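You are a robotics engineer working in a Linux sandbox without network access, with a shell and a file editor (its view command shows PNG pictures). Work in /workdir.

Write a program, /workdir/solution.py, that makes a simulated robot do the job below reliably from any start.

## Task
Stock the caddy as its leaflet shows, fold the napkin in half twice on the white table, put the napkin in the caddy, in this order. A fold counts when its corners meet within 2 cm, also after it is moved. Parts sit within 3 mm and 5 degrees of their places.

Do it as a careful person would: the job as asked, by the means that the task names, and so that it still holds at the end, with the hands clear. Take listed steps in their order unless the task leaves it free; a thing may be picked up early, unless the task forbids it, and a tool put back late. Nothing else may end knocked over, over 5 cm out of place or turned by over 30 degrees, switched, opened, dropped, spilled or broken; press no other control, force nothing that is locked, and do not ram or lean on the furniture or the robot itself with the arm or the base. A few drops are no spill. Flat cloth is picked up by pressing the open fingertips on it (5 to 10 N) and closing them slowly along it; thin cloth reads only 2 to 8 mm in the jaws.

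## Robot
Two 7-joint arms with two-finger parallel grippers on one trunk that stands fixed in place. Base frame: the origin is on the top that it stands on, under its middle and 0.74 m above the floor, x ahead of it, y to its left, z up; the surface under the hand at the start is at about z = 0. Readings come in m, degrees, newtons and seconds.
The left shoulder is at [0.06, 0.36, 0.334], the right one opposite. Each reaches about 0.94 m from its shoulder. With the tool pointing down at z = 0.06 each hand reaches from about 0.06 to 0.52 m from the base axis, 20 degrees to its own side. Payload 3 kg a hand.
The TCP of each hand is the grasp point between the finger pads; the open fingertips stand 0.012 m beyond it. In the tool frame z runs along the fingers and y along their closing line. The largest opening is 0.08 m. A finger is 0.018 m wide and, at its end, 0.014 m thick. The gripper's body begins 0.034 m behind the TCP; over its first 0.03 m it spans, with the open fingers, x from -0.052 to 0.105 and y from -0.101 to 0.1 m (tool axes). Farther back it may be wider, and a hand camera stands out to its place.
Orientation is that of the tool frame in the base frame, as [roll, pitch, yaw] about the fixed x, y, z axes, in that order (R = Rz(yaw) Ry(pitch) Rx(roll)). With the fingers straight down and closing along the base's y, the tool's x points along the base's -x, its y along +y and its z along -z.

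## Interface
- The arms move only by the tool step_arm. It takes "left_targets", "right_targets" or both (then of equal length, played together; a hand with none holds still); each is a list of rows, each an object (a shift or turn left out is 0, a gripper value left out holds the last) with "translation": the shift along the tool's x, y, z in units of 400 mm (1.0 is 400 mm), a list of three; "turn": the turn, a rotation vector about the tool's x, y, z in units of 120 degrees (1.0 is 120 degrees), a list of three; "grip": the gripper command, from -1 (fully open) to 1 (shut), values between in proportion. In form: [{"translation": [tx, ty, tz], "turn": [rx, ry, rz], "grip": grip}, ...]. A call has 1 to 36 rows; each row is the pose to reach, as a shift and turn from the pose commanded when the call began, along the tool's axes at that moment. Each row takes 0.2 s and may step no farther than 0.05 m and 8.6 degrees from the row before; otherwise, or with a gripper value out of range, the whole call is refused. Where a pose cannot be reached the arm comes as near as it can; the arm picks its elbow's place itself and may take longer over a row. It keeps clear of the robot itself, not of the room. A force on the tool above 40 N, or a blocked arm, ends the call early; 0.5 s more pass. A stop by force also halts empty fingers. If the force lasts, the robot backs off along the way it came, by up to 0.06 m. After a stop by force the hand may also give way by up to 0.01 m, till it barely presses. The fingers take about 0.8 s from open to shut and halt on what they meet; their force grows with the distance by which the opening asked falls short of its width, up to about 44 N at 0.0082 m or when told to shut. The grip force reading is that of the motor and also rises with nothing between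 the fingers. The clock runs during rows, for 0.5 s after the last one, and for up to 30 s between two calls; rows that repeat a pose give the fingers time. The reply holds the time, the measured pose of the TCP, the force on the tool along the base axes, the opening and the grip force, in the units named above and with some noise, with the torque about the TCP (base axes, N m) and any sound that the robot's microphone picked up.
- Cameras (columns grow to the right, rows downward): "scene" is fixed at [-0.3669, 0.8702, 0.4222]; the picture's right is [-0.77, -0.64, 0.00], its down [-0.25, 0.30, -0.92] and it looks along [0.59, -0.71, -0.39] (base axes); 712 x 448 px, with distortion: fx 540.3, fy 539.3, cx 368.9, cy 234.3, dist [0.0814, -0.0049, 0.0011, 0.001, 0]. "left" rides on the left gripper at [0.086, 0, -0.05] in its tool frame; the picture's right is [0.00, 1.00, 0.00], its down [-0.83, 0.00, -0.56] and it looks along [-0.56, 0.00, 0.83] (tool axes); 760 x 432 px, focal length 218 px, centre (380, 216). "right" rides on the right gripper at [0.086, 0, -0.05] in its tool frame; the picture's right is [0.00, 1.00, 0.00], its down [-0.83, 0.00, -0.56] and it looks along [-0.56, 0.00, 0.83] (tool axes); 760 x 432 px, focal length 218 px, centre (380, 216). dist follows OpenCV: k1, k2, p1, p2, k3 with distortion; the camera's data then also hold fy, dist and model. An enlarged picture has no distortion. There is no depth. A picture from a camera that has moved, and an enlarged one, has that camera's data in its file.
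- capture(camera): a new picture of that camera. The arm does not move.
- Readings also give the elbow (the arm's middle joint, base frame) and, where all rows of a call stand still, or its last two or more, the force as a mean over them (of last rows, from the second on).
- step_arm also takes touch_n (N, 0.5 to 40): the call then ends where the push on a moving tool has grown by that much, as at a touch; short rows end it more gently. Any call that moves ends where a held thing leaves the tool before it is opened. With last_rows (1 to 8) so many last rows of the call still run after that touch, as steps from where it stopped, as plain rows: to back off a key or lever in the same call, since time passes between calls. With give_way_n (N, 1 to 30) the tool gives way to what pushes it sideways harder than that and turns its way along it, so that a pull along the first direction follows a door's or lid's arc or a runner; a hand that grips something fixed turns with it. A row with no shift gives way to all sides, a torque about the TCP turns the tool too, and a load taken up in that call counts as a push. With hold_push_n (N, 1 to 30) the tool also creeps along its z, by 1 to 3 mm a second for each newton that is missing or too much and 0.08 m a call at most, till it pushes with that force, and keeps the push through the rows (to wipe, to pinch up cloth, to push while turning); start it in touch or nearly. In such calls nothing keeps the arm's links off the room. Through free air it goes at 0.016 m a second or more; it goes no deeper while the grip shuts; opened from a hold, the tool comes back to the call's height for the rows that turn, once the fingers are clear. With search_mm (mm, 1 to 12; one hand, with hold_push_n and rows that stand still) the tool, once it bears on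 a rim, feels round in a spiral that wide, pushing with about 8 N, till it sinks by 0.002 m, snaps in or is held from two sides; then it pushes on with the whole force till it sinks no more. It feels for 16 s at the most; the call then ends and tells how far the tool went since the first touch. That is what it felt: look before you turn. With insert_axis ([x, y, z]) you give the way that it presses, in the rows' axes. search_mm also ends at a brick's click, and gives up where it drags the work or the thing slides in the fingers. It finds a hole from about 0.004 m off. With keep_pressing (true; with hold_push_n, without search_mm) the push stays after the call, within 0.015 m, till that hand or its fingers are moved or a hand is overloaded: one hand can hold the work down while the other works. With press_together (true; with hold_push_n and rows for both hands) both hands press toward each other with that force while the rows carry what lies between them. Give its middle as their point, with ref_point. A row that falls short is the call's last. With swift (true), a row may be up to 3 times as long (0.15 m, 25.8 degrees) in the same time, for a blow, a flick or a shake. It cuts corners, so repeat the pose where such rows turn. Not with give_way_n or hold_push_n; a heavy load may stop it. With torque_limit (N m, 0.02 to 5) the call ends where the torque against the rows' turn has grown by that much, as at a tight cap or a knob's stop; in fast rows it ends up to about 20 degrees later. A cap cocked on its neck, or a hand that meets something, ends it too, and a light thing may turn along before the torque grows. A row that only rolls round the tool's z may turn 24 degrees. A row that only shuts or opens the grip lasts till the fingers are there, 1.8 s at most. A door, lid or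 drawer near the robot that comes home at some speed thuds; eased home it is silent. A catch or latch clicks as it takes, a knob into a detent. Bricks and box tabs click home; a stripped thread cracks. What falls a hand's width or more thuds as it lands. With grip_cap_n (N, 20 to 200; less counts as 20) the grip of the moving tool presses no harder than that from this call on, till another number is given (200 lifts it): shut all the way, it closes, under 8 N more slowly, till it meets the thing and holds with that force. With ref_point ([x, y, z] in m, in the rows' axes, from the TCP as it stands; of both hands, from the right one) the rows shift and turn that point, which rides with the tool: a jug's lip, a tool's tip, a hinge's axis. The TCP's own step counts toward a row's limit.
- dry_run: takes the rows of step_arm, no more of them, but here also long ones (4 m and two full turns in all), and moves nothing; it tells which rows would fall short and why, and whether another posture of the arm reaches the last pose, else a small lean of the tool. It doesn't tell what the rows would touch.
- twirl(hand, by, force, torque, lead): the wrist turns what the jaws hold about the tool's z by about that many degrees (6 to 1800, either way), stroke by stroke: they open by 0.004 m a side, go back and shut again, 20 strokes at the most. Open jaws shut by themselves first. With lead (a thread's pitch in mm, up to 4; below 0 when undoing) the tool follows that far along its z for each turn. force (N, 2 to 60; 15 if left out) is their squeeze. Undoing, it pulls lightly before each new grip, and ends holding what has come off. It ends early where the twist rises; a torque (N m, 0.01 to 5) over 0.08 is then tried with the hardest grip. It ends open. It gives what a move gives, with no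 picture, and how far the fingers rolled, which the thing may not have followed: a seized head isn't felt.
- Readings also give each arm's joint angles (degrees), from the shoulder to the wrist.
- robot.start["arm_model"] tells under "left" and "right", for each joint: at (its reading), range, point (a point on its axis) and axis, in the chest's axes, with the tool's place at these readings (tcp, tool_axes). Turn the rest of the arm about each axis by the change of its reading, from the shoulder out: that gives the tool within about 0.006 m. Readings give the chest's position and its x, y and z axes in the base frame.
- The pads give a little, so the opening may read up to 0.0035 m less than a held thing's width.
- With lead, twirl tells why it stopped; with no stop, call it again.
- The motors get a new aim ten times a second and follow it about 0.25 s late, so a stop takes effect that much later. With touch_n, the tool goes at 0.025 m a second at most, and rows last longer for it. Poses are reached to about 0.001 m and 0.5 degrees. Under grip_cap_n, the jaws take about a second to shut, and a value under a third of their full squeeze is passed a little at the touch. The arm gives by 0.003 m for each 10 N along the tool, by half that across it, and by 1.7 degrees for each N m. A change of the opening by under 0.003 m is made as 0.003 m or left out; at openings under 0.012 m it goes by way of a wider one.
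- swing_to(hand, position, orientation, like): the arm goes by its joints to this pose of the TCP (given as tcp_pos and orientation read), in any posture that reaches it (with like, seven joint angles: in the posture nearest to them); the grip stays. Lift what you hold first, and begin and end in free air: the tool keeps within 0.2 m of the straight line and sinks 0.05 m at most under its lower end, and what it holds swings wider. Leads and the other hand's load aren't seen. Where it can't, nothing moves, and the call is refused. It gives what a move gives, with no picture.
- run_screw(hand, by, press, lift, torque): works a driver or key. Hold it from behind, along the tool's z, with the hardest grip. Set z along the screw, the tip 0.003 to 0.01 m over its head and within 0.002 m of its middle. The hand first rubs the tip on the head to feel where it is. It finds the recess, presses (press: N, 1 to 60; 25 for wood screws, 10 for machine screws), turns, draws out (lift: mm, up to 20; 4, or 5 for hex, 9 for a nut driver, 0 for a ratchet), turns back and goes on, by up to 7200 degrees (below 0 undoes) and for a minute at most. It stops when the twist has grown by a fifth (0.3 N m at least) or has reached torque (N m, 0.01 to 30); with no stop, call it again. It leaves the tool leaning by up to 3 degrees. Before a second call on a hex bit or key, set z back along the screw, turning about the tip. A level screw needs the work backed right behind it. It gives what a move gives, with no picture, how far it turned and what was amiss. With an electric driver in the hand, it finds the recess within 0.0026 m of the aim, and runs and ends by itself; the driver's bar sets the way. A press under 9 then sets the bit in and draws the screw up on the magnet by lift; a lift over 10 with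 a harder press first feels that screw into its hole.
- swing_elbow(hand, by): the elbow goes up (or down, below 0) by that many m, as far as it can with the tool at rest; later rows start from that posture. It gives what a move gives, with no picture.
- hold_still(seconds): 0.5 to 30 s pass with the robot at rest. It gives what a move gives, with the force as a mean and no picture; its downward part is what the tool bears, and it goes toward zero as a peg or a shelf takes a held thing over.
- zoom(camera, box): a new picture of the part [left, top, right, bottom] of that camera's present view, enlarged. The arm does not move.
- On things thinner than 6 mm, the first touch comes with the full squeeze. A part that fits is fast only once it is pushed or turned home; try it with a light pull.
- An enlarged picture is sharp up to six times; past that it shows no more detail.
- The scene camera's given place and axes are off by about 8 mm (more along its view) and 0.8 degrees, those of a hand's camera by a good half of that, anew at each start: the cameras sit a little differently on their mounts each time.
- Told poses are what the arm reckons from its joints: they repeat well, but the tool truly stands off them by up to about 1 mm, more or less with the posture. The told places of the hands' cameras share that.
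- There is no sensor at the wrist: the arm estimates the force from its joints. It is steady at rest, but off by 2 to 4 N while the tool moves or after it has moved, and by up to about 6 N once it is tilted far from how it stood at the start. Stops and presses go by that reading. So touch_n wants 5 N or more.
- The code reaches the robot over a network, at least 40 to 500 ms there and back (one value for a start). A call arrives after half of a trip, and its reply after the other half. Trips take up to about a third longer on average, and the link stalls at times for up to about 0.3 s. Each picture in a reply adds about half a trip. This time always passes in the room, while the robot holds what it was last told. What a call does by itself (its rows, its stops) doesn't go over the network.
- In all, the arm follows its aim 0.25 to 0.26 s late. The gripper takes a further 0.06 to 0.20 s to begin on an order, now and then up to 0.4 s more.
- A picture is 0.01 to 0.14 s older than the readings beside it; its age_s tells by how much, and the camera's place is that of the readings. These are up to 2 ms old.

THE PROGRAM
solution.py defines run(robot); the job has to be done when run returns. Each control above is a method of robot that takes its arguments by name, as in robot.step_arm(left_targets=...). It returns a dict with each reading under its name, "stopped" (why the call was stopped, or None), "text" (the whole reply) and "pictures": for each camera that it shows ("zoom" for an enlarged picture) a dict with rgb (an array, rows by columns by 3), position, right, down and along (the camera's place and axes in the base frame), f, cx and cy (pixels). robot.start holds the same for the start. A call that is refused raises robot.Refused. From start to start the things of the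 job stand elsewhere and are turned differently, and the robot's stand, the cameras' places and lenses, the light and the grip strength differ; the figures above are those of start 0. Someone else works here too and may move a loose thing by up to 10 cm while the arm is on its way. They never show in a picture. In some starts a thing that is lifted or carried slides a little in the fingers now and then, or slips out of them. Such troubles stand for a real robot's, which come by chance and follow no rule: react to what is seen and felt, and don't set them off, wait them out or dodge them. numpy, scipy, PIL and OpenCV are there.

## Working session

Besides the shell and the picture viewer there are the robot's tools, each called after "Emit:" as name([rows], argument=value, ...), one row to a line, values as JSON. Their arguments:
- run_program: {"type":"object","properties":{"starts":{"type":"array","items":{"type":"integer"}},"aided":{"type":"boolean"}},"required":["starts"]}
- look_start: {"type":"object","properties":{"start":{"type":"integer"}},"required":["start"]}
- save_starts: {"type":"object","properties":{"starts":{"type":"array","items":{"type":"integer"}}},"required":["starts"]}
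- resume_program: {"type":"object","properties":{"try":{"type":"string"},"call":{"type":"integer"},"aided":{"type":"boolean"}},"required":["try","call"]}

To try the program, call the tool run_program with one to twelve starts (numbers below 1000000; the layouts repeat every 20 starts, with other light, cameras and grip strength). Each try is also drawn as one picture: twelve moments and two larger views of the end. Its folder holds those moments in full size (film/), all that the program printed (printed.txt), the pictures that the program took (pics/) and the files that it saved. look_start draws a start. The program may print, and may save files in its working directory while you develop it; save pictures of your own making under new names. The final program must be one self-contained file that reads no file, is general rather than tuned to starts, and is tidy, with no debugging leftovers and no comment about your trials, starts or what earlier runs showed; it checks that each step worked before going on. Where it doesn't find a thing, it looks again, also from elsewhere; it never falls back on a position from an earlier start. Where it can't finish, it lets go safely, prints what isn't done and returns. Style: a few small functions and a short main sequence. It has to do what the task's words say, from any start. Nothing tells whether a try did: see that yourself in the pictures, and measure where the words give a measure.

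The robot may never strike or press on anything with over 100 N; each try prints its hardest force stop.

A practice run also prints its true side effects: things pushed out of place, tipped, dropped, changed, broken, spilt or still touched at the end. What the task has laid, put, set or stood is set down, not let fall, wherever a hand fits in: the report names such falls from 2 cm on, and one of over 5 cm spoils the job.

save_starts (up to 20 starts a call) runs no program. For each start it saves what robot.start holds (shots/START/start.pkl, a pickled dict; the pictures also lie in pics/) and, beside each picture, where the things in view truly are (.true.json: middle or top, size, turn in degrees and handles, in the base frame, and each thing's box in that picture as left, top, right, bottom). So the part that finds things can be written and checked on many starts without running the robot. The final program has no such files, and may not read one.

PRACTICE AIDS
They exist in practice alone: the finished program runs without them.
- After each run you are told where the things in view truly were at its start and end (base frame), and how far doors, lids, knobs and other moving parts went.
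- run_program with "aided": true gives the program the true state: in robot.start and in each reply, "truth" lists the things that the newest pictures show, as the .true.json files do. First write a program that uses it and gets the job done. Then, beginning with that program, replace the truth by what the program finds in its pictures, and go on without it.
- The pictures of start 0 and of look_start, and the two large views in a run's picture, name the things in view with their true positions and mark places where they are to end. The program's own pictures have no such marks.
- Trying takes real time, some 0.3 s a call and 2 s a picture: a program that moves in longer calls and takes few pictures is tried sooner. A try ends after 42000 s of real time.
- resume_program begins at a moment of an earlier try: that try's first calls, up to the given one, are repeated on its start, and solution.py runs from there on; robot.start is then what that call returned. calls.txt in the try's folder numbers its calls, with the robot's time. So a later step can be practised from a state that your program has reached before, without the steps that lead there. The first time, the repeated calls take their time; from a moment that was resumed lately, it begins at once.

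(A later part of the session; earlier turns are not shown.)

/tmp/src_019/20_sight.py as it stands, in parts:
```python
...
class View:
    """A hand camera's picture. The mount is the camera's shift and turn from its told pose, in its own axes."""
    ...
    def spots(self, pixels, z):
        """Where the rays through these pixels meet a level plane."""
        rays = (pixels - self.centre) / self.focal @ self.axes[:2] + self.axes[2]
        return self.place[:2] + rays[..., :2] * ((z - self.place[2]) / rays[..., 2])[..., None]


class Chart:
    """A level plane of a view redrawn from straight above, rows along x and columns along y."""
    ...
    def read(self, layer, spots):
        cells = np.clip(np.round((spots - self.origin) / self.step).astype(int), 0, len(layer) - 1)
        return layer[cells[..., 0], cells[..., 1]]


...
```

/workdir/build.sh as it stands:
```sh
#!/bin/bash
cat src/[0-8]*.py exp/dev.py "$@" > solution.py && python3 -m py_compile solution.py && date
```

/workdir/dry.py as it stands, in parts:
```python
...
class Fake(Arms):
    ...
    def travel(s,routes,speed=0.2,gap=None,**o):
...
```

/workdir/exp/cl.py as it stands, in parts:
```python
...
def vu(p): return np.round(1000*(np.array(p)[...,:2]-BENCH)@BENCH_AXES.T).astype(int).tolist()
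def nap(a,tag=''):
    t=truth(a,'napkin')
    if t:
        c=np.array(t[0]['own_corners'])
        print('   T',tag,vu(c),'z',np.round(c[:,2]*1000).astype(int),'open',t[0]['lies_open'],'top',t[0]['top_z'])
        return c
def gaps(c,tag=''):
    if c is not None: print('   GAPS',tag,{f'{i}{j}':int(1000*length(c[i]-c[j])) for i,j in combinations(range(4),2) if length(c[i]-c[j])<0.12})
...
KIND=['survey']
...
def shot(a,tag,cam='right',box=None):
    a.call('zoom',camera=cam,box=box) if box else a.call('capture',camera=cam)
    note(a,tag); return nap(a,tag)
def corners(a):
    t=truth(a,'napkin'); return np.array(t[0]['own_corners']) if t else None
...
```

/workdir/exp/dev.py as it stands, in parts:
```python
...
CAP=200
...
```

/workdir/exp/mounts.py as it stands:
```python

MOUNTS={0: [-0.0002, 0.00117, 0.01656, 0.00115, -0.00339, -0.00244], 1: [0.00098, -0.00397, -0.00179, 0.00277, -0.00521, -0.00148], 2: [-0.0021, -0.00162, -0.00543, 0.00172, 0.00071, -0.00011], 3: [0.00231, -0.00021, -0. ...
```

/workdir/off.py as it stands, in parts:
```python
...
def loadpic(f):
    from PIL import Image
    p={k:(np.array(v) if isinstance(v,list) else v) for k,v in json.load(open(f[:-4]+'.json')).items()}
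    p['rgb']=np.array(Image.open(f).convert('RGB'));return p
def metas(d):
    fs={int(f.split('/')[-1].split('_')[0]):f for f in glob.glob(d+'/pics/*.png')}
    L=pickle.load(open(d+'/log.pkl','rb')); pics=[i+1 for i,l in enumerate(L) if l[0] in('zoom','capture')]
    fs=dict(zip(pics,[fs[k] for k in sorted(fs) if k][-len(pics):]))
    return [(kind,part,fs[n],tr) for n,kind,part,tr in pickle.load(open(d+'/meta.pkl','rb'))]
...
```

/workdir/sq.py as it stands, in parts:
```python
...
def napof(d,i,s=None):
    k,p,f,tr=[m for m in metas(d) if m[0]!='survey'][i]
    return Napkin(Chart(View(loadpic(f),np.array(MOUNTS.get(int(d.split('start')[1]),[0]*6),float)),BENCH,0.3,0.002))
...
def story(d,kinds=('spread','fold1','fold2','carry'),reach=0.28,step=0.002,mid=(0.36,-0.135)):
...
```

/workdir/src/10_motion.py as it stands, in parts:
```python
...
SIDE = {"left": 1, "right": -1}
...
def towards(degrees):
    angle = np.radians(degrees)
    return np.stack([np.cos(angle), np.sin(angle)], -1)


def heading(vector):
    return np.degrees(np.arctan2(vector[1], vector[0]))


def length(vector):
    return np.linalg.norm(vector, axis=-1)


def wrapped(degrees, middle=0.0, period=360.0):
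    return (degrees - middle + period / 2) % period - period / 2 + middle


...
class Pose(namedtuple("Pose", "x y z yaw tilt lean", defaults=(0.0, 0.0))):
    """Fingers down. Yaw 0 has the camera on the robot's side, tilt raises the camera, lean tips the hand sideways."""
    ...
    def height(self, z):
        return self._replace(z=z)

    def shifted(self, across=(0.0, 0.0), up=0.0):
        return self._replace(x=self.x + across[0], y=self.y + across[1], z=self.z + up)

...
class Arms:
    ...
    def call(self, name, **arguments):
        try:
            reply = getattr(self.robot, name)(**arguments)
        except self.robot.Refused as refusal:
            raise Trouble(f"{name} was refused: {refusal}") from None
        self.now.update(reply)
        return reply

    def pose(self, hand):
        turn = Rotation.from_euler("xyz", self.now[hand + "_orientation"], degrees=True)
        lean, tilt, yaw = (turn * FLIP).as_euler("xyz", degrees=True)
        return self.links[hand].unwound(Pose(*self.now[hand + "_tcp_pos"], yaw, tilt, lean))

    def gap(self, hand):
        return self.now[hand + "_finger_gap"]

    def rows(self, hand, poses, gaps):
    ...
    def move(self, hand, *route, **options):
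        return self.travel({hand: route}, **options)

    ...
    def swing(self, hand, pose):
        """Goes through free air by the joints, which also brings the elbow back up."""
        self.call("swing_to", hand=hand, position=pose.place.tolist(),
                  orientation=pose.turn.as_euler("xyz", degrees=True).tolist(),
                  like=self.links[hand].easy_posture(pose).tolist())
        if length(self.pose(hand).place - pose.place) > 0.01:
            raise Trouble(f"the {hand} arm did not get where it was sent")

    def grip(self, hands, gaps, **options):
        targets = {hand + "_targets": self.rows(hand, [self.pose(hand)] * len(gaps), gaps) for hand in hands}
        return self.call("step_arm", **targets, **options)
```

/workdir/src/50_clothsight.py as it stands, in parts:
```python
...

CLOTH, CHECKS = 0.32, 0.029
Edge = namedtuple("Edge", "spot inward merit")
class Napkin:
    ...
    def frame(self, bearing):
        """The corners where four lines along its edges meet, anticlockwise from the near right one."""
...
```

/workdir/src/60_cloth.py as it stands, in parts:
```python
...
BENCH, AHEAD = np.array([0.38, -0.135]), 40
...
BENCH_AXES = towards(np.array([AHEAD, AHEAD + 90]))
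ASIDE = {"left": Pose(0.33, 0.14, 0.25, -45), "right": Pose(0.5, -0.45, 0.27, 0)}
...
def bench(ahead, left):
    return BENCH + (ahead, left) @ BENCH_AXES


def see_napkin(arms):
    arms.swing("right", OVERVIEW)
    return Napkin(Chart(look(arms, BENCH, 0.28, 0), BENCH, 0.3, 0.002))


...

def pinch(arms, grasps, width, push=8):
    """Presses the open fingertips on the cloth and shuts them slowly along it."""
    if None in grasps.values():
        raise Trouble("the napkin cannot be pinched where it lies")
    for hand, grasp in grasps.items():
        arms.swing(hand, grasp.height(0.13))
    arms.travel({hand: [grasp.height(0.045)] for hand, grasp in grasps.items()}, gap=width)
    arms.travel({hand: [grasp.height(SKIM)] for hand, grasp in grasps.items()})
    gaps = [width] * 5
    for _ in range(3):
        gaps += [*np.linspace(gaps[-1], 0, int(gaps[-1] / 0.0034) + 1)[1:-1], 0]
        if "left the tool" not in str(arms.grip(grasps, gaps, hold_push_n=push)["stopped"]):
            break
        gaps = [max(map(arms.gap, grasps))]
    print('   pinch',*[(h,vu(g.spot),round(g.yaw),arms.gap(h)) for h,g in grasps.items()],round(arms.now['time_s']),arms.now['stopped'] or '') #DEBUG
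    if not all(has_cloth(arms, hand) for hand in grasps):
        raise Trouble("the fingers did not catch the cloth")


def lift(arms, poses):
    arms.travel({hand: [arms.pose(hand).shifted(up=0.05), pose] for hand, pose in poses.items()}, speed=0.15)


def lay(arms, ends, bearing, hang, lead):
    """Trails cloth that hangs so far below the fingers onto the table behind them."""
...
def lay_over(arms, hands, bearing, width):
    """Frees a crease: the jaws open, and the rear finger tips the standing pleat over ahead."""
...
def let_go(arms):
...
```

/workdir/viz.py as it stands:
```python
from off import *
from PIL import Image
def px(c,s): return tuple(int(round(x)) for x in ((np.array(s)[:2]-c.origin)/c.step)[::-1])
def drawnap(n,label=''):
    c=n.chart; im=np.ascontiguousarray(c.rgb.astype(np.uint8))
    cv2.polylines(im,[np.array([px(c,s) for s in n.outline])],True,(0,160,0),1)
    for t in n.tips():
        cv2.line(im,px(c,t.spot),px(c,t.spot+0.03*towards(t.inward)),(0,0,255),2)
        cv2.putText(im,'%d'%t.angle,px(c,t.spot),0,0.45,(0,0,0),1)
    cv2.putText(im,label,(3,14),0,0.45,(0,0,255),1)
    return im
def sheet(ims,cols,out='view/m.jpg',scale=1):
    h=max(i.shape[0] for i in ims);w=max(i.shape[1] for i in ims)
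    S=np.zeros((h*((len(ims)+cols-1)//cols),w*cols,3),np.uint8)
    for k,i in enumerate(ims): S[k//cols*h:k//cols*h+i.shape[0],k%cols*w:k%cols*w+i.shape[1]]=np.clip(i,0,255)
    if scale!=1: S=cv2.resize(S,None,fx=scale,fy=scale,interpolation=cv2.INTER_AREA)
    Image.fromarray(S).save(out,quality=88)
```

View /workdir/view/m.jpg

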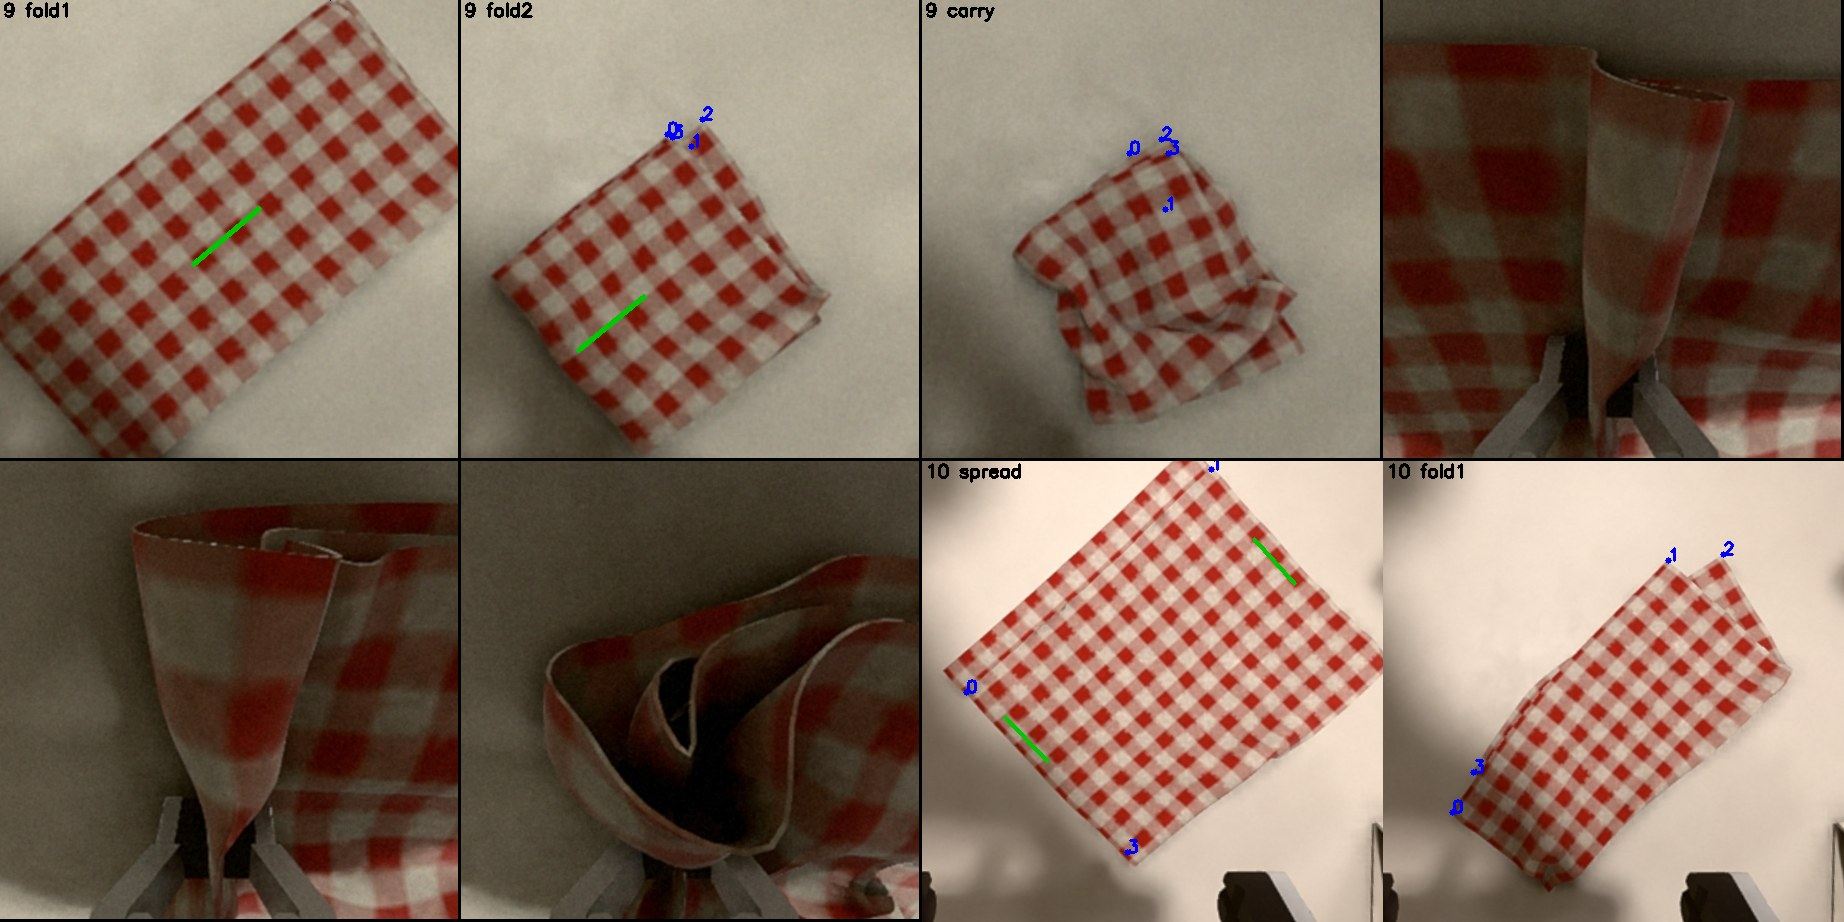

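```bash
cd /workdir && cat > /tmp/b.py <<'E'
import glob,pickle,numpy as np
for d in sorted(glob.glob('runs/0*')):
    try: L=pickle.load(open(d+'/log.pkl','rb'))
    except Exception: continue
    last=None
    for i,l in enumerate(L):
        now=l[2] if len(l)>2 else l[-1]
        for t in now.get('truth') or []:
            if t['name']=='napkin':
                c=np.array(t['own_corners']); D=[int(1000*np.linalg.norm(c[a]-c[b])) for a,b in ((0,1),(1,2),(2,3),(3,0),(0,2),(1,3))]
                if min(D)>240 and D!=last: print(d[5:],i,now['time_s'],D,t['lies_open'],t['top_z'],(c[:,2]*1000).astype(int))
                last=D; T=t
print(T)
E
python3 - < /tmp/b.py | cut -c1-600 | awk '!/^01[01]/' | head -40
```

```text
008_start0 18 42.7 [259, 269, 319, 324, 448, 368] 0.14 0.388 [113 354 379  63]
008_start0 19 44.7 [259, 312, 320, 326, 472, 383] 0.1 0.389 [105 354 379  64]
008_start0 20 44.7 [259, 312, 320, 326, 472, 382] 0.1 0.389 [105 354 379  65]
008_start0 21 50.2 [256, 301, 308, 332, 466, 374] 0.89 0.027 [13  4 16  1]
008_start0 22 51.4 [260, 288, 322, 333, 469, 370] 0.93 0.019 [13  3 10  1]
008_start0 23 52.6 [260, 287, 324, 333, 470, 370] 0.93 0.019 [13  3 10  1]
008_start0 25 55.8 [262, 288, 324, 333, 470, 373] 0.93 0.016 [13  3 10  1]
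008_start2 21 61.2 [304, 303, 310, 303, 444, 418] 0.14 0.38 [ 71 373 380  70]
008_start2 22 63.0 [305, 325, 312, 311, 456, 430] 0.11 0.38 [ 67 372 380  69]
008_start2 23 63.0 [306, 325, 312, 315, 458, 431] 0.11 0.38 [ 67 373 380  69]
008_start2 24 70.1 [301, 319, 295, 331, 456, 426] 0.89 0.021 [ 1 13 18  1]
008_start2 25 71.6 [316, 321, 287, 331, 456, 433] 0.9 0.018 [1 1 6 1]
008_start2 26 73.1 [316, 320, 299, 331, 463, 433] 0.91 0.018 [1 1 7 1]
008_start3 21 56.7 [269, 299, 308, 324, 448, 400] 0.19 0.378 [ 92 357 377  69]
008_start3 22 58.9 [272, 327, 310, 327, 462, 411] 0.13 0.378 [ 86 356 377  68]
008_start3 23 58.9 [272, 328, 311, 325, 460, 412] 0.13 0.378 [ 86 356 377  67]
008_start3 24 65.8 [296, 325, 298, 332, 455, 429] 0.88 0.022 [11  1 16  1]
008_start3 25 67.3 [311, 317, 314, 331, 461, 439] 0.92 0.023 [11  1  7  1]
008_start3 26 68.8 [311, 315, 316, 331, 462, 439] 0.92 0.023 [11  1  6  1]
009_start1 18 48.0 [309, 301, 273, 284, 450, 364] 0.18 0.379 [ 86  78 376 358]
009_start1 19 50.1 [314, 302, 319, 280, 463, 391] 0.12 0.379 [ 79  78 376 356]
009_start1 20 55.6 [328, 281, 312, 267, 451, 389] 0.84 0.018 [ 1  1 14  1]
009_start1 21 56.8 [329, 263, 309, 253, 439, 379] 0.85 0.018 [1 1 8 1]
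009_start1 22 58.1 [329, 263, 310, 252, 439, 379] 0.85 0.018 [1 1 8 1]
009_start1 24 61.7 [329, 263, 315, 248, 439, 381] 0.85 0.016 [1 1 8 1]
009_start2 15 45.6 [312, 297, 279, 279, 445, 375] 0.18 0.378 [ 95  83 378 366]
009_start2 16 48.0 [314, 298, 310, 269, 460, 378] 0.13 0.384 [ 88  82 377 353]
012_start3 0 75.6 [311, 315, 316, 331, 462, 439] 0.92 0.023 [11  1  6  1]
012_start3 4 89.7 [290, 328, 289, 331, 446, 432] 0.87 0.021 [12  1  4  1]
012_start3 6 89.7 [291, 328, 289, 331, 446, 432] 0.87 0.021 [12  1  4  1]
012_start3 7 96.2 [248, 323, 246, 330, 416, 403] 0.74 0.022 [12  1  4  1]
012_start3 8 98.1 [248, 324, 245, 330, 416, 403] 0.74 0.022 [12  1  3  1]
012_start3 9 99.6 [248, 323, 246, 330, 416, 403] 0.74 0.022 [12  1  4  1]
012_start3 16 111.1 [248, 324, 246, 330, 417, 403] 0.74 0.016 [12  1  4  1]
013_start3 0 75.6 [311, 315, 316, 331, 462, 439] 0.92 0.023 [11  1  6  1]
013_start3 4 90.2 [290, 330, 284, 332, 446, 430] 0.86 0.021 [12  1  4  1]
017_start2 218 689.6 [317, 258, 241, 261, 370, 388] 0.79 0.027 [ 4  1 18 19]
017_start2 222 697.6 [317, 300, 248, 262, 405, 388] 0.8 0.027 [ 4  1 13 20]
017_start2 223 699.2 [317, 303, 250, 262, 408, 388] 0.8 0.027 [ 4  1 12 20]
018_start6 27 83.4 [268, 289, 259, 248, 402, 348] 0.15 0.377 [ 77 344 361 105]
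```

```bash
cd /workdir
cat > /tmp/b.py <<'E'
from sq import *
for d in ('runs/021_start9','runs/021_start10'):
    L=pickle.load(open(d+'/log.pkl','rb'))
    for i,(n,kw,now) in enumerate(L):
        if 85<now['time_s']<135 and n=='step_arm': print(i,now['time_s'],vu(now['left_tcp_pos']),vu(now['right_tcp_pos']),now['right_tcp_pos'][2],[round(float(np.array(now[h+'_ft_force'][:2])@BENCH_AXES[1]),1) for h in SIDE],now['left_finger_gap'],now['right_finger_gap'],now['stopped'] or '')
print([t for t in L[-1][2]['truth'] if t['name']=='napkin'])
E
python3 - < /tmp/b.py; grep -E "T fold1|T spread" runs/021_start10/printed.txt | tail -2
```

```text
35 85.6 [-149, 149] [-144, -149] 0.0731 [0.7, 1.3] 0.04 0.0398 
36 86.8 [-149, 149] [-143, -149] 0.1399 [0.1, 1.7] 0.0801 0.0799 
42 97.0 [-3, 157] [-1, -143] 0.0446 [0.6, 2.0] 0.0499 0.0497 
43 97.9 [-3, 159] [-1, -142] 0.0192 [0.8, 1.7] 0.0499 0.0497 
44 103.0 [-3, 157] [-1, -143] 0.0139 [0.6, 0.9] 0.0022 0.002 
45 105.0 [-29, 137] [-31, -167] 0.1826 [0.3, 0.1] 0.002 0.002 
46 108.1 [124, 122] [126, -182] 0.0218 [0.6, 0.8] 0.002 0.002 
47 109.8 [174, 122] [176, -182] 0.0424 [0.9, 0.7] 0.0403 0.0398 
48 110.6 [175, 122] [176, -183] 0.0722 [0.7, 1.5] 0.0403 0.0398 
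49 111.7 [174, 122] [175, -182] 0.1401 [-0.6, 1.3] 0.0801 0.0799 
54 119.5 [138, 243] [59, -32] 0.0452 [0.2, 1.3] 0.0801 0.0799 
55 120.4 [138, 243] [59, -32] 0.0191 [0.3, 2.2] 0.0801 0.0799 
56 126.9 [138, 243] [60, -32] 0.014 [-0.1, 1.6] 0.0801 0.0026 
58 129.0 [138, 243] [59, -32] 0.1782 [0.2, 1.3] 0.0801 0.0024 
59 132.5 [138, 243] [75, -120] 0.0213 [0.0, 2.1] 0.0801 0.0026 
61 134.4 [138, 243] [75, -185] 0.0406 [0.1, 1.1] 0.0801 0.0403 
33 85.3 [-116, 152] [-104, -150] 0.0231 [-0.3, -1.0] 0.002 0.002 
34 87.0 [-151, 151] [-139, -152] 0.0428 [-0.6, -0.4] 0.04 0.0405 
35 88.0 [-150, 151] [-139, -151] 0.0732 [-0.3, 0.5] 0.04 0.0405 
36 89.2 [-150, 151] [-140, -151] 0.139 [-1.0, 0.2] 0.08 0.08 
42 99.9 [6, 162] [-19, -142] 0.0446 [0.6, 0.1] 0.08 0.08 
43 100.9 [5, 162] [-18, -143] 0.0196 [0.5, -0.3] 0.08 0.08 
44 112.9 [5, 161] [-18, -142] 0.0136 [-1.7, 0.4] 0.0022 0.0025 
45 114.9 [-30, 138] [-30, -169] 0.1688 [0.5, 0.5] 0.0022 0.0025 
46 117.9 [110, 124] [110, -183] 0.0209 [-1.0, 0.2] 0.0022 0.0025 
47 119.6 [174, 123] [174, -183] 0.0409 [-1.2, -0.6] 0.0403 0.0405 
48 120.7 [174, 124] [175, -183] 0.0712 [-0.0, 0.0] 0.0403 0.0405 
49 121.9 [175, 124] [175, -183] 0.1399 [1.0, 0.4] 0.08 0.08 
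[{'name': 'napkin', 'centre': [0.444, -0.121, 0.003], 'corners': [[0.273, -0.02, 0.001], [0.531, -0.291, 0.001], [0.612, -0.193, 0.001], [0.39, 0.046, 0.001]], 'top_z': 0.021, 'own_corners': [[0.531, -0.291, 0.001], [0.279, -0.075, 0.001], [0.273, -0.02, 0.001], [0.491, -0.27, 0.001]], 'lies_open': 0.5}]
   T spread [[-93, -159], [-106, 172], [161, 190], [133, -138]] z [7 2 1 1] open 0.87 top 0.017
   T fold1 [[15, -217], [-39, 111], [-8, 157], [-2, -175]] z [1 1 1 1] open 0.5 top 0.021
```

```bash
cd /workdir && cat > /tmp/b.py <<'E'
from sq import *
from scipy.optimize import minimize
def lattice(n,spot,r):
    w=np.exp(-(length(n.spots-spot)/r)**4); k=w>0.02; S=n.spots[k]-spot; sh=n.shade[k]; w=w[k]; sh=(sh-np.average(sh,weights=w))*w
    f=lambda b,p: abs(sh@np.exp(2j*np.pi/p*S@towards(b)))
    b0=max(range(0,90,3),key=lambda b:f(b,0.03)+f(b+90,0.03)); out=[]
    for b in (b0,b0+90):
        x=minimize(lambda x:-f(x[0],x[1]/1000),[b,30],method='Nelder-Mead').x; out.append(x)
    g=out[1][0]-out[0][0]-90
    return 'long diag %4.0f shear %.1f periods %.1f %.1f'%(wrapped(out[0][0]+(135 if g>0 else 45),0,180),abs(g),out[0][1],out[1][1])
for s,i in ((9,2),(9,3),(9,4),(10,2),(10,3),(10,4),(5,2),(5,4),(7,2),(8,4),(2,4),(4,2),(1,2)):
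    d=f'runs/021_start{s}'; n=napof(d,i); tr=[m for m in metas(d)][i][3]; c=np.array([t for t in tr if t['name']=='napkin'][0]['own_corners'])
    print(s,i,'0-2 %4.0f 1-3 %4.0f'%(wrapped(heading(c[0]-c[2]),0,180),wrapped(heading(c[1]-c[3]),0,180)),lattice(n,n.middle,0.07))
for s in (9,10):
  n=napof(f'runs/021_start{s}',3)
  for v,u in product((-0.04,0.1),(-0.09,0.01,0.11)): print(s,v,u,lattice(n,bench(v,u),0.05))
E
python3 - < /tmp/b.py; sed -n 48,56p runs/021_start9/calls.txt | cut -c1-100
```

```text
9 2 0-2  -17 1-3  -74 long diag   87 shear 2.6 periods 29.1 28.7
9 3 0-2  -87 1-3   -9 long diag   -4 shear 1.8 periods 29.2 29.2
9 4 0-2  -51 1-3  -49 long diag   -5 shear 1.4 periods 29.7 29.8
10 2 0-2  -24 1-3  -86 long diag  -14 shear 0.2 periods 29.0 29.1
10 3 0-2  -86 1-3  -12 long diag   87 shear 0.3 periods 29.5 29.5
10 4 0-2  -46 1-3  -43 long diag    3 shear 0.3 periods 29.4 29.4
5 2 0-2  -37 1-3   74 long diag   43 shear 3.3 periods 29.5 27.4
5 4 0-2  -87 1-3  -37 long diag   56 shear 12.9 periods 26.1 25.4
7 2 0-2  -21 1-3  -85 long diag   75 shear 0.3 periods 28.9 29.3
8 4 0-2  -35 1-3  -78 long diag   73 shear 5.0 periods 28.7 28.2
2 4 0-2  -29 1-3  -58 long diag   80 shear 7.7 periods 26.8 28.3
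4 2 0-2  -36 1-3   83 long diag   59 shear 6.4 periods 27.7 28.0
1 2 0-2  -24 1-3  -83 long diag   65 shear 2.7 periods 28.6 28.8
9 -0.04 -0.09 long diag   -3 shear 1.5 periods 29.1 29.4
9 -0.04 0.01 long diag   -4 shear 1.4 periods 29.2 29.5
9 -0.04 0.11 long diag   -4 shear 0.7 periods 29.3 29.5
9 0.1 -0.09 long diag   -4 shear 3.3 periods 28.9 28.7
9 0.1 0.01 long diag   -6 shear 6.1 periods 28.4 28.3
9 0.1 0.11 long diag   -5 shear 4.7 periods 29.0 29.3
10 -0.04 -0.09 long diag   -4 shear 1.2 periods 29.5 29.5
10 -0.04 0.01 long diag   -3 shear 0.2 periods 29.5 29.6
10 -0.04 0.11 long diag   88 shear 0.9 periods 29.6 29.5
10 0.1 -0.09 long diag   -3 shear 5.4 periods 28.9 28.7
10 0.1 0.01 long diag   -2 shear 5.0 periods 29.5 28.9
10 0.1 0.11 long diag   -3 shear 2.5 periods 29.0 29.2
48 109.8 s step_arm
49 110.6 s step_arm
50 111.7 s step_arm
51 113.6 s swing_to
52 115.7 s swing_to
53 115.8 s zoom
54 118.3 s swing_to
55 119.5 s step_arm
56 120.4 s step_arm
```

```bash
cd /workdir
python3 - <<'E'
p='src/60_cloth.py'; s=open(p).read()
s=s.replace('''def pinch(arms, grasps, width, push=8):
    """Presses the open fingertips on the cloth and shuts them slowly along it."""''','''def pinch(arms, grasps, width, push=8, pinning=(0.0, 0.0)):
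    """Presses the open fingertips on the cloth and shuts them slowly along it. The pinning finger stays put."""''')
s=s.replace('''        if "left the tool" not in str(arms.grip(grasps, gaps, hold_push_n=push)["stopped"]):
''','''        shifts = np.outer(gaps[0] - np.array(gaps), pinning) / 2
        if "left the tool" not in str(arms.grip(grasps, gaps, shifts, hold_push_n=push)["stopped"]):
''')
open(p,'w').write(s)
p='src/10_motion.py'; s=open(p).read()
s=s.replace('''    def grip(self, hands, gaps, **options):
        targets = {hand + "_targets": self.rows(hand, [self.pose(hand)] * len(gaps), gaps) for hand in hands}
        return self.call("step_arm", **targets, **options)''','''    def grip(self, hands, gaps, shifts=0.0, rises=0.0, **options):
        """Works the jaws, a row for each gap, with a small move of the hand to go with each."""
        moves = list(zip(np.broadcast_to(shifts, (len(gaps), 2)), np.broadcast_to(rises, len(gaps))))
        return self.call("step_arm", **options, **{
            hand + "_targets": self.rows(hand, [self.pose(hand).shifted(*move) for move in moves], gaps)
            for hand in hands})''')
open(p,'w').write(s)
p='src/50_clothsight.py'; s=open(p).read()
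s=s.replace("CLOTH, CHECKS = 0.32, 0.029","CLOTH, CHECKS = 0.33, 0.029")
open(p,'w').write(s)
E
cat > exp/f2.py <<'E'
def fold2(a,q,off,w,push=8,b=0):
    bearing = heading(q[2:].sum(0) - q[:2].sum(0)) - 90
    pinch(a, {"right": Pose(*(q.mean(0) - off * towards(bearing)+b*towards(bearing+90)), 0, bearing)}, w,push)
    shot(a,'pinch2')
    hang = (CLOTH - w) / 2 + 0.01+off/2
    lift(a, {"right": a.pose("right").height(hang + 0.05)}); shot(a,'hang2','left')
    lay(a, {"right": Pose(*bench(0.075 - off, -0.12), 0.022, AHEAD)}, AHEAD - 90, hang, 0.04)
    shot(a,'laid2')
    lay_over(a, ["right"], AHEAD - 90, w)
def fold2both(a,q,w,inset=0.017):
    bearing = heading(q[2:].sum(0) - q[:2].sum(0)) - 90; way=towards(bearing)
    G={'right':Pose(*((q[0]+q[3])/2+inset*way),0,bearing,-8),'left':Pose(*((q[1]+q[2])/2-inset*way),0,bearing,30)}
    pinch(a,G,w); shot(a,'pinch2')
    hang = (CLOTH - w) / 2
    lift(a,{h:a.pose(h).height(hang+0.05) for h in G}); shot(a,'hang2')
    d=bench(0.075,-0.12)-q.mean(0)
    lay(a,{h:a.pose(h).shifted(d).height(0.022) for h in G},bearing-90,hang,0.04); shot(a,'laid2')
    lay_over(a,G,bearing-90,w)
def carry(a,q,d,off=0,push=8):
    b=heading(q[1]-q[0]); n=towards(b+90); w=d+0.015
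    pinch(a,{'right':Pose(*(q[:2].mean(0)+(d-w/2)*n-off*towards(b)),0,b)},w,push,n); shot(a,'pinch3')
    hang=0.17-d+off/2
    lift(a,{'right':a.pose('right').height(hang+0.05)}); shot(a,'hang3','left')
    lay(a,{'right':Pose(*bench(0.075-off,-0.11),0.022,AHEAD)},AHEAD-90,hang,0.02); shot(a,'laid3')
    lay_over(a,['right'],AHEAD-90,0.05)
def done(a,tag):
    let_go(a); KIND[0]=tag; n=see_napkin(a); gaps(corners(a),tag); q=n.frame(AHEAD); print('   frame',vu(q)); return q
def start2(a):
    global CAP; CAP=1e9
    a.mount=np.array(MOUNTS[9]); a.swing('left',Pose(0.3,0.1,0.12,-45,-25)); KIND[0]='fold1'; return see_napkin(a).frame(AHEAD)
E
cat > exp/v.py <<'E'
def main(a):
    q=start2(a); fold2(a,q,0.035,0.08); q=done(a,'fold2'); carry(a,q,0.035); q=done(a,'carry')
E
cat > show.py <<'E'
from sq import *
def show(ds,sc=0.7):
  ims=[]
  for d in ds:
    for k,p,f,tr in metas(d):
        if k in('fold2','carry','nudge'):
            c=Chart(View(loadpic(f),np.array(MOUNTS[9])),bench(0.07,-0.06),0.15,0.004,0.0008); im=np.ascontiguousarray(c.rgb.astype(np.uint8))
            for i,q in enumerate([t for t in tr if t['name']=='napkin'][0]['own_corners']): cv2.circle(im,px(c,q),3,(0,0,255),-1)
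        elif k=='fold1': continue
        else: im=cv2.resize(loadpic(f)['rgb'][0:376,192:568],(376,376),interpolation=cv2.INTER_CUBIC)
        cv2.putText(im,d[5:8]+' '+k,(3,20),0,0.7,(0,255,0),2); ims.append(im)
  sheet(ims,8,scale=sc)
E
./build.sh exp/mounts.py exp/cl.py exp/f2.py exp/v.py
```

```text
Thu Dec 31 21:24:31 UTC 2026
```

Emit:
resume_program(try="021_start9", call=53, aided=true)

```text
start 9: the program ran to its end; ended at 171 s after 33 calls; force stops 0; side effects: none; picture: runs/022_start9/film.png
truly, at the start (base frame, m): white salt shaker middle [0.402, -0.447, 0.04], turned 90.0 degrees; black pepper shaker middle [0.402, -0.52, 0.04], turned 90.0 degrees; hot sauce bottle middle [0.402, -0.593, 0.064], turned -90.0 degrees; honey pot middle [0.328, -0.56, 0.031], turned 90.0 degrees; honey pot lid middle [0.328, -0.48, 0.021], turned 90.0 degrees; steel shaker cap middle [0.254, -0.447, 0.014], turned 90.0 degrees; steel shaker cap middle [0.254, -0.52, 0.014], turned 90.0 degrees; napkin middle [0.411, -0.239, 0.024], its own corners [[0.364, -0.354, 0.004], [0.411, -0.261, 0.001], [0.502, -0.132, 0.001], [0.342, -0.228, 0.006]], 22% lying open; white table top [0.365, -0.085, 0.0], turned -90.0 degrees; caddy top [0.328, -0.52, 0.006], turned -90.0 degrees; wooden table caddy middle [0.357, -0.52, 0.011], turned -90.0 degrees; leaflet middle [0.626, 0.28, 0.133], turned -89.0 degrees
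truly, at the end (base frame, m): white salt shaker middle [0.402, -0.447, 0.04], turned 90.0 degrees; black pepper shaker middle [0.402, -0.52, 0.04], turned 90.0 degrees; hot sauce bottle middle [0.402, -0.593, 0.064], turned -90.0 degrees; honey pot middle [0.328, -0.56, 0.031], turned 90.0 degrees; honey pot lid middle [0.328, -0.48, 0.021], turned 90.0 degrees; steel shaker cap middle [0.254, -0.447, 0.014], turned 90.0 degrees; steel shaker cap middle [0.254, -0.52, 0.014], turned 90.0 degrees; black sauce cap middle [0.254, -0.593, 0.015], turned 90.0 degrees; napkin middle [0.477, -0.123, 0.006], its own corners [[0.365, -0.123, 0.001], [0.38, -0.107, 0.001], [0.385, -0.104, 0.001], [0.377, -0.116, 0.004]], 25% lying open; white table top [0.365, -0.085, 0.0], turned -90.0 degrees; caddy top [0.328, -0.52, 0.006], turned -90.0 degrees; blue shorts middle [0.334, 0.352, 0.04], its own corners (two of the hem, then the upper outer ends) [[0.391, 0.168, 0.034], [0.407, 0.186, 0.042], [0.487, 0.3, 0.033], [0.487, 0.289, 0.042]], the middle of its top edge [0.495, 0.48, 0.048], 33% lying open; folded beige shorts middle [0.346, 0.325, 0.024], turned -89.0 degrees; folded grey shorts middle [0.338, 0.322, 0.008], turned -91.0 degrees; leaflet middle [0.626, 0.28, 0.133], turned -89.0 degrees; wooden table caddy middle [0.357, -0.52, 0.011], turned -90.0 degrees
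```

```bash
cd /workdir; cat > exp/v.py <<'E'
def main(a):
    q=start2(a); fold2both(a,q,0.08); q=done(a,'fold2'); a.swing('left',Pose(0.3,0.1,0.12,-45,-25)); carry(a,q,0.035,0.02); q=done(a,'carry')
E
./build.sh exp/mounts.py exp/cl.py exp/f2.py exp/v.py
```

```text
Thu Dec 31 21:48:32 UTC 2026
```

Emit:
resume_program(try="021_start9", call=53, aided=true)

```text
start 9: the program ran to its end; ended at 132 s after 8 calls; force stops 1, the hardest at 47 N; side effects: tc napkin is still touched; picture: runs/023_start9/film.png
truly, at the start (base frame, m): white salt shaker middle [0.402, -0.447, 0.04], turned 90.0 degrees; black pepper shaker middle [0.402, -0.52, 0.04], turned 90.0 degrees; hot sauce bottle middle [0.402, -0.593, 0.064], turned -90.0 degrees; honey pot middle [0.328, -0.56, 0.031], turned 90.0 degrees; honey pot lid middle [0.328, -0.48, 0.021], turned 90.0 degrees; steel shaker cap middle [0.254, -0.447, 0.014], turned 90.0 degrees; steel shaker cap middle [0.254, -0.52, 0.014], turned 90.0 degrees; napkin middle [0.411, -0.239, 0.024], its own corners [[0.364, -0.354, 0.004], [0.411, -0.261, 0.001], [0.502, -0.132, 0.001], [0.342, -0.228, 0.006]], 22% lying open; white table top [0.365, -0.085, 0.0], turned -90.0 degrees; caddy top [0.328, -0.52, 0.006], turned -90.0 degrees; wooden table caddy middle [0.357, -0.52, 0.011], turned -90.0 degrees; leaflet middle [0.626, 0.28, 0.133], turned -89.0 degrees
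truly, at the end (base frame, m): white salt shaker middle [0.402, -0.447, 0.04], turned 90.0 degrees; black pepper shaker middle [0.402, -0.52, 0.04], turned 90.0 degrees; hot sauce bottle middle [0.402, -0.593, 0.064], turned -90.0 degrees; honey pot middle [0.328, -0.56, 0.031], turned 90.0 degrees; honey pot lid middle [0.328, -0.48, 0.021], turned 90.0 degrees; steel shaker cap middle [0.254, -0.447, 0.014], turned 90.0 degrees; steel shaker cap middle [0.254, -0.52, 0.014], turned 90.0 degrees; black sauce cap middle [0.254, -0.593, 0.015], turned 90.0 degrees; napkin middle [0.441, -0.121, 0.002], its own corners [[0.49, -0.303, 0.001], [0.487, -0.288, 0.001], [0.275, -0.04, 0.001], [0.279, -0.049, 0.001]], 52% lying open; white table top [0.365, -0.085, 0.0], turned -90.0 degrees; caddy top [0.328, -0.52, 0.006], turned -90.0 degrees; wooden table caddy middle [0.357, -0.52, 0.011], turned -90.0 degrees; leaflet middle [0.626, 0.28, 0.133], turned -89.0 degrees; folded beige shorts middle [0.346, 0.325, 0.024], turned -89.0 degrees; folded grey shorts middle [0.338, 0.322, 0.008], turned -91.0 degrees
```

```bash
cd /workdir; for d in runs/02[23]*; do echo $d; grep -v "^[. ]*$" $d/printed.txt | cut -c1-250; done; rm -f view/m.jpg; python3 -c "
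from show import *
show(sorted(glob.glob('runs/02[23]*')),0.62)"
```

```text
runs/022_start9
   T fold1 [[-24, -201], [-16, -189], [-20, 141], [-23, 131]] z [1 1 1 1] open 0.52 top 0.013
   pinch ('right', [24, -32], 40, 0.0026) 133 
   T pinch2 [[-36, -159], [-23, -157], [-24, 125], [-37, 82]] z [1 1 1 1] open 0.42 top 0.027
   T hang2 [[-53, -48], [-20, -46], [-37, -46], [-12, -2]] z [76 59 26 60] open 0.09 top 0.213
   T laid2 [[-40, -19], [-10, 2], [-26, 35], [-38, -15]] z [1 1 1 1] open 0.25 top 0.045
   T fold2 [[-40, -18], [-10, 2], [-26, 35], [-41, -14]] z [1 1 1 1] open 0.28 top 0.037
   GAPS fold2 {'01': 36, '02': 55, '03': 5, '12': 36, '13': 34, '23': 50}
   frame [[-8, -164], [152, -114], [122, 50], [-48, 30]]
   pinch ('right', [69, -129], 57, 0.0024) 158 
   T pinch3 [[-41, -15], [-12, 6], [-27, 38], [-43, -12]] z [1 1 1 1] open 0.25 top 0.037
   T hang3 [[-3, -134], [8, -115], [12, -92], [3, -88]] z [30 33  1 39] open 0.08 top 0.198
   T laid3 [[-3, 21], [19, 24], [24, 21], [11, 19]] z [1 2 1 6] open 0.24 top 0.038
   T carry [[-4, 19], [18, 21], [24, 21], [10, 16]] z [1 1 1 4] open 0.25 top 0.035
   GAPS carry {'01': 21, '02': 27, '03': 14, '12': 5, '13': 9, '23': 14}
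   frame [[-5, -137], [167, -135], [164, 34], [-4, 22]]
real 384.24960231781006 21:48:11
runs/023_start9
   T fold1 [[-24, -201], [-16, -189], [-20, 141], [-23, 131]] z [1 1 1 1] open 0.52 top 0.013
   pinch ('right', [-8, -33], 40, 0.0719) ('left', [125, -32], 40, 0.0722) 132 stopped in row 7 (right hand): the force on the tool passed its limit at 47 N (the readings are from after the stop); the commanded pose is now the measured one
EXC Trouble('the fingers did not catch the cloth') [('run', 941), ('main', 1021), ('fold2both', 1002), ('pinch', 739)]
real 70.04934978485107 21:50:06
```

View /workdir/view/m.jpg

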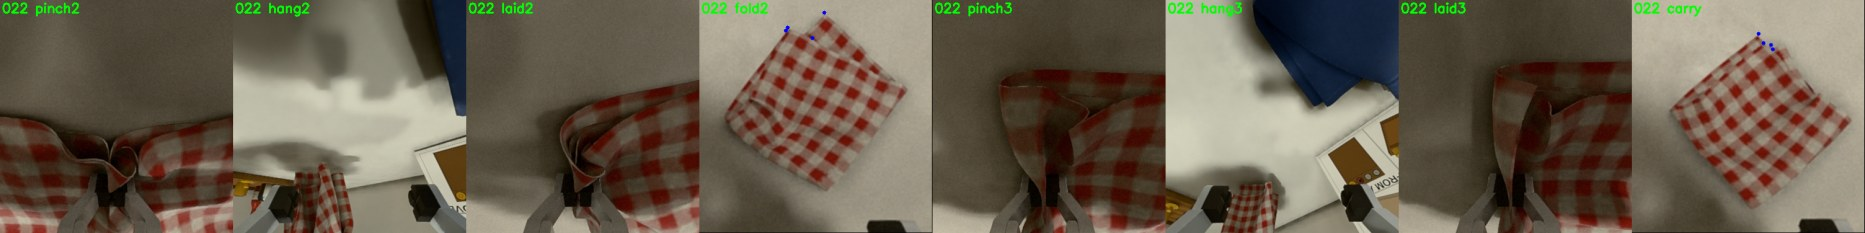

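```bash
cd /workdir
cat >> exp/f2.py <<'E'
def fold2seq(a,q,w,inset=0.022):
    bearing = heading(q[2:].sum(0) - q[:2].sum(0)) - 90; way=towards(bearing)
    R=Pose(*((q[1]+q[2])/2-inset*way),0,bearing+180); L=Pose(*((q[0]+q[3])/2+0.018*way),0.019,bearing+180,35)
    pinch(a,{'right':R},w); shot(a,'pinch2')
    a.swing('left',L.height(0.13).shifted(0.16*towards(bearing+90)))
    a.move('left',L.height(0.075).shifted(-0.02*way),gap=0.05); shot(a,'over','left')
    a.move('left',L,speed=0.08); a.grip(['left'],[0.04,0.03,0.02,0]); print('   L',a.gap('left'),a.now['left_ft_force']); shot(a,'pinch2b','left')
    hang = (CLOTH - w) / 2
    lift(a,{h:a.pose(h).height(hang+0.05) for h in SIDE}); shot(a,'hang2')
    d=bench(0.06,-0.06)-q.mean(0)
    lay(a,{h:a.pose(h).shifted(d).height(0.024) for h in SIDE},bearing-90,hang,0.04); shot(a,'laid2','left')
    lay_over(a,SIDE,bearing-90,w)
    a.travel({h:[a.pose(h).shifted(up=0.05)] for h in SIDE}); a.move('left',a.pose('left').shifted(0.2*towards(bearing+90)))
def drag(a,q,d,z):
    b=heading(q[1]-q[0]); n=towards(b+90); w=d+0.015
    pinch(a,{'right':Pose(*(q[:2].mean(0)+(d-w/2)*n),0,b)},w,8,n); nap(a)
    p=a.pose('right'); a.move('right',p.shifted(-0.01*n).height(z),p.shifted(-0.07*n).height(z),speed=0.06); shot(a,'drag')
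    a.move('right',p.shifted(-0.13*n).height(0.024),speed=0.06)
    lay_over(a,['right'],b-90,0.05)
E
cat > exp/v.py <<'E'
def main(a):
    q=start2(a); a.swing('left',ASIDE['left']); fold2seq(a,q,0.08); q=done(a,'fold2'); drag(a,q,0.035,0.06); q=done(a,'carry')
E
./build.sh exp/mounts.py exp/cl.py exp/f2.py exp/v.py
cat > rs.sh <<'E'
#!/bin/bash
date; for d in runs/$1*; do echo $d; grep -v "^[. ]*$" $d/printed.txt | cut -c1-250; done; rm -f view/m.jpg; python3 -c "
from show import *
show(sorted(glob.glob('runs/$1*')),${2:-0.62})"
E
chmod +x rs.sh
```

```text
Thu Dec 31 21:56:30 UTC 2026
```

Emit:
resume_program(try="021_start9", call=53, aided=true)

```text
start 9: the program ran to its end; ended at 144 s after 11 calls; force stops 0; side effects: tc napkin is still touched; picture: runs/024_start9/film.png
truly, at the start (base frame, m): white salt shaker middle [0.402, -0.447, 0.04], turned 90.0 degrees; black pepper shaker middle [0.402, -0.52, 0.04], turned 90.0 degrees; hot sauce bottle middle [0.402, -0.593, 0.064], turned -90.0 degrees; honey pot middle [0.328, -0.56, 0.031], turned 90.0 degrees; honey pot lid middle [0.328, -0.48, 0.021], turned 90.0 degrees; steel shaker cap middle [0.254, -0.447, 0.014], turned 90.0 degrees; steel shaker cap middle [0.254, -0.52, 0.014], turned 90.0 degrees; napkin middle [0.411, -0.239, 0.024], its own corners [[0.364, -0.354, 0.004], [0.411, -0.261, 0.001], [0.502, -0.132, 0.001], [0.342, -0.228, 0.006]], 22% lying open; white table top [0.365, -0.085, 0.0], turned -90.0 degrees; caddy top [0.328, -0.52, 0.006], turned -90.0 degrees; wooden table caddy middle [0.357, -0.52, 0.011], turned -90.0 degrees; leaflet middle [0.626, 0.28, 0.133], turned -89.0 degrees
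truly, at the end (base frame, m): white salt shaker middle [0.402, -0.447, 0.04], turned 90.0 degrees; black pepper shaker middle [0.402, -0.52, 0.04], turned 90.0 degrees; hot sauce bottle middle [0.402, -0.593, 0.064], turned -90.0 degrees; honey pot middle [0.328, -0.56, 0.031], turned 90.0 degrees; honey pot lid middle [0.328, -0.48, 0.021], turned 90.0 degrees; steel shaker cap middle [0.254, -0.447, 0.014], turned 90.0 degrees; steel shaker cap middle [0.254, -0.52, 0.014], turned 90.0 degrees; black sauce cap middle [0.254, -0.593, 0.015], turned 90.0 degrees; napkin middle [0.452, -0.114, 0.004], its own corners [[0.493, -0.273, 0.002], [0.492, -0.267, 0.001], [0.303, -0.039, 0.001], [0.308, -0.051, 0.002]], 42% lying open; white table top [0.365, -0.085, 0.0], turned -90.0 degrees; caddy top [0.328, -0.52, 0.006], turned -90.0 degrees; leaflet middle [0.626, 0.28, 0.133], turned -89.0 degrees; folded beige shorts middle [0.346, 0.325, 0.024], turned -89.0 degrees; blue shorts middle [0.334, 0.352, 0.04], its own corners (two of the hem, then the upper outer ends) [[0.391, 0.168, 0.034], [0.407, 0.186, 0.042], [0.487, 0.3, 0.033], [0.487, 0.289, 0.042]], the middle of its top edge [0.495, 0.48, 0.048], 33% lying open; folded grey shorts middle [0.338, 0.322, 0.008], turned -91.0 degrees
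```

```bash
cd /workdir && ./rs.sh 024
```

```text
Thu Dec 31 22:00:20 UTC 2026
runs/024_start9
   T fold1 [[-24, -201], [-16, -189], [-20, 141], [-23, 131]] z [1 1 1 1] open 0.52 top 0.013
   pinch ('right', [119, -32], 220, 0.0035) 140 
   T pinch2 [[-2, -178], [1, -173], [3, 123], [-1, 111]] z [2 1 1 2] open 0.42 top 0.028
EXC Trouble('a move ended early: out of reach') [('run', 941), ('main', 1040), ('fold2seq', 1025), ('move', 190), ('travel', 184)]
real 166.02142667770386 21:59:32
```

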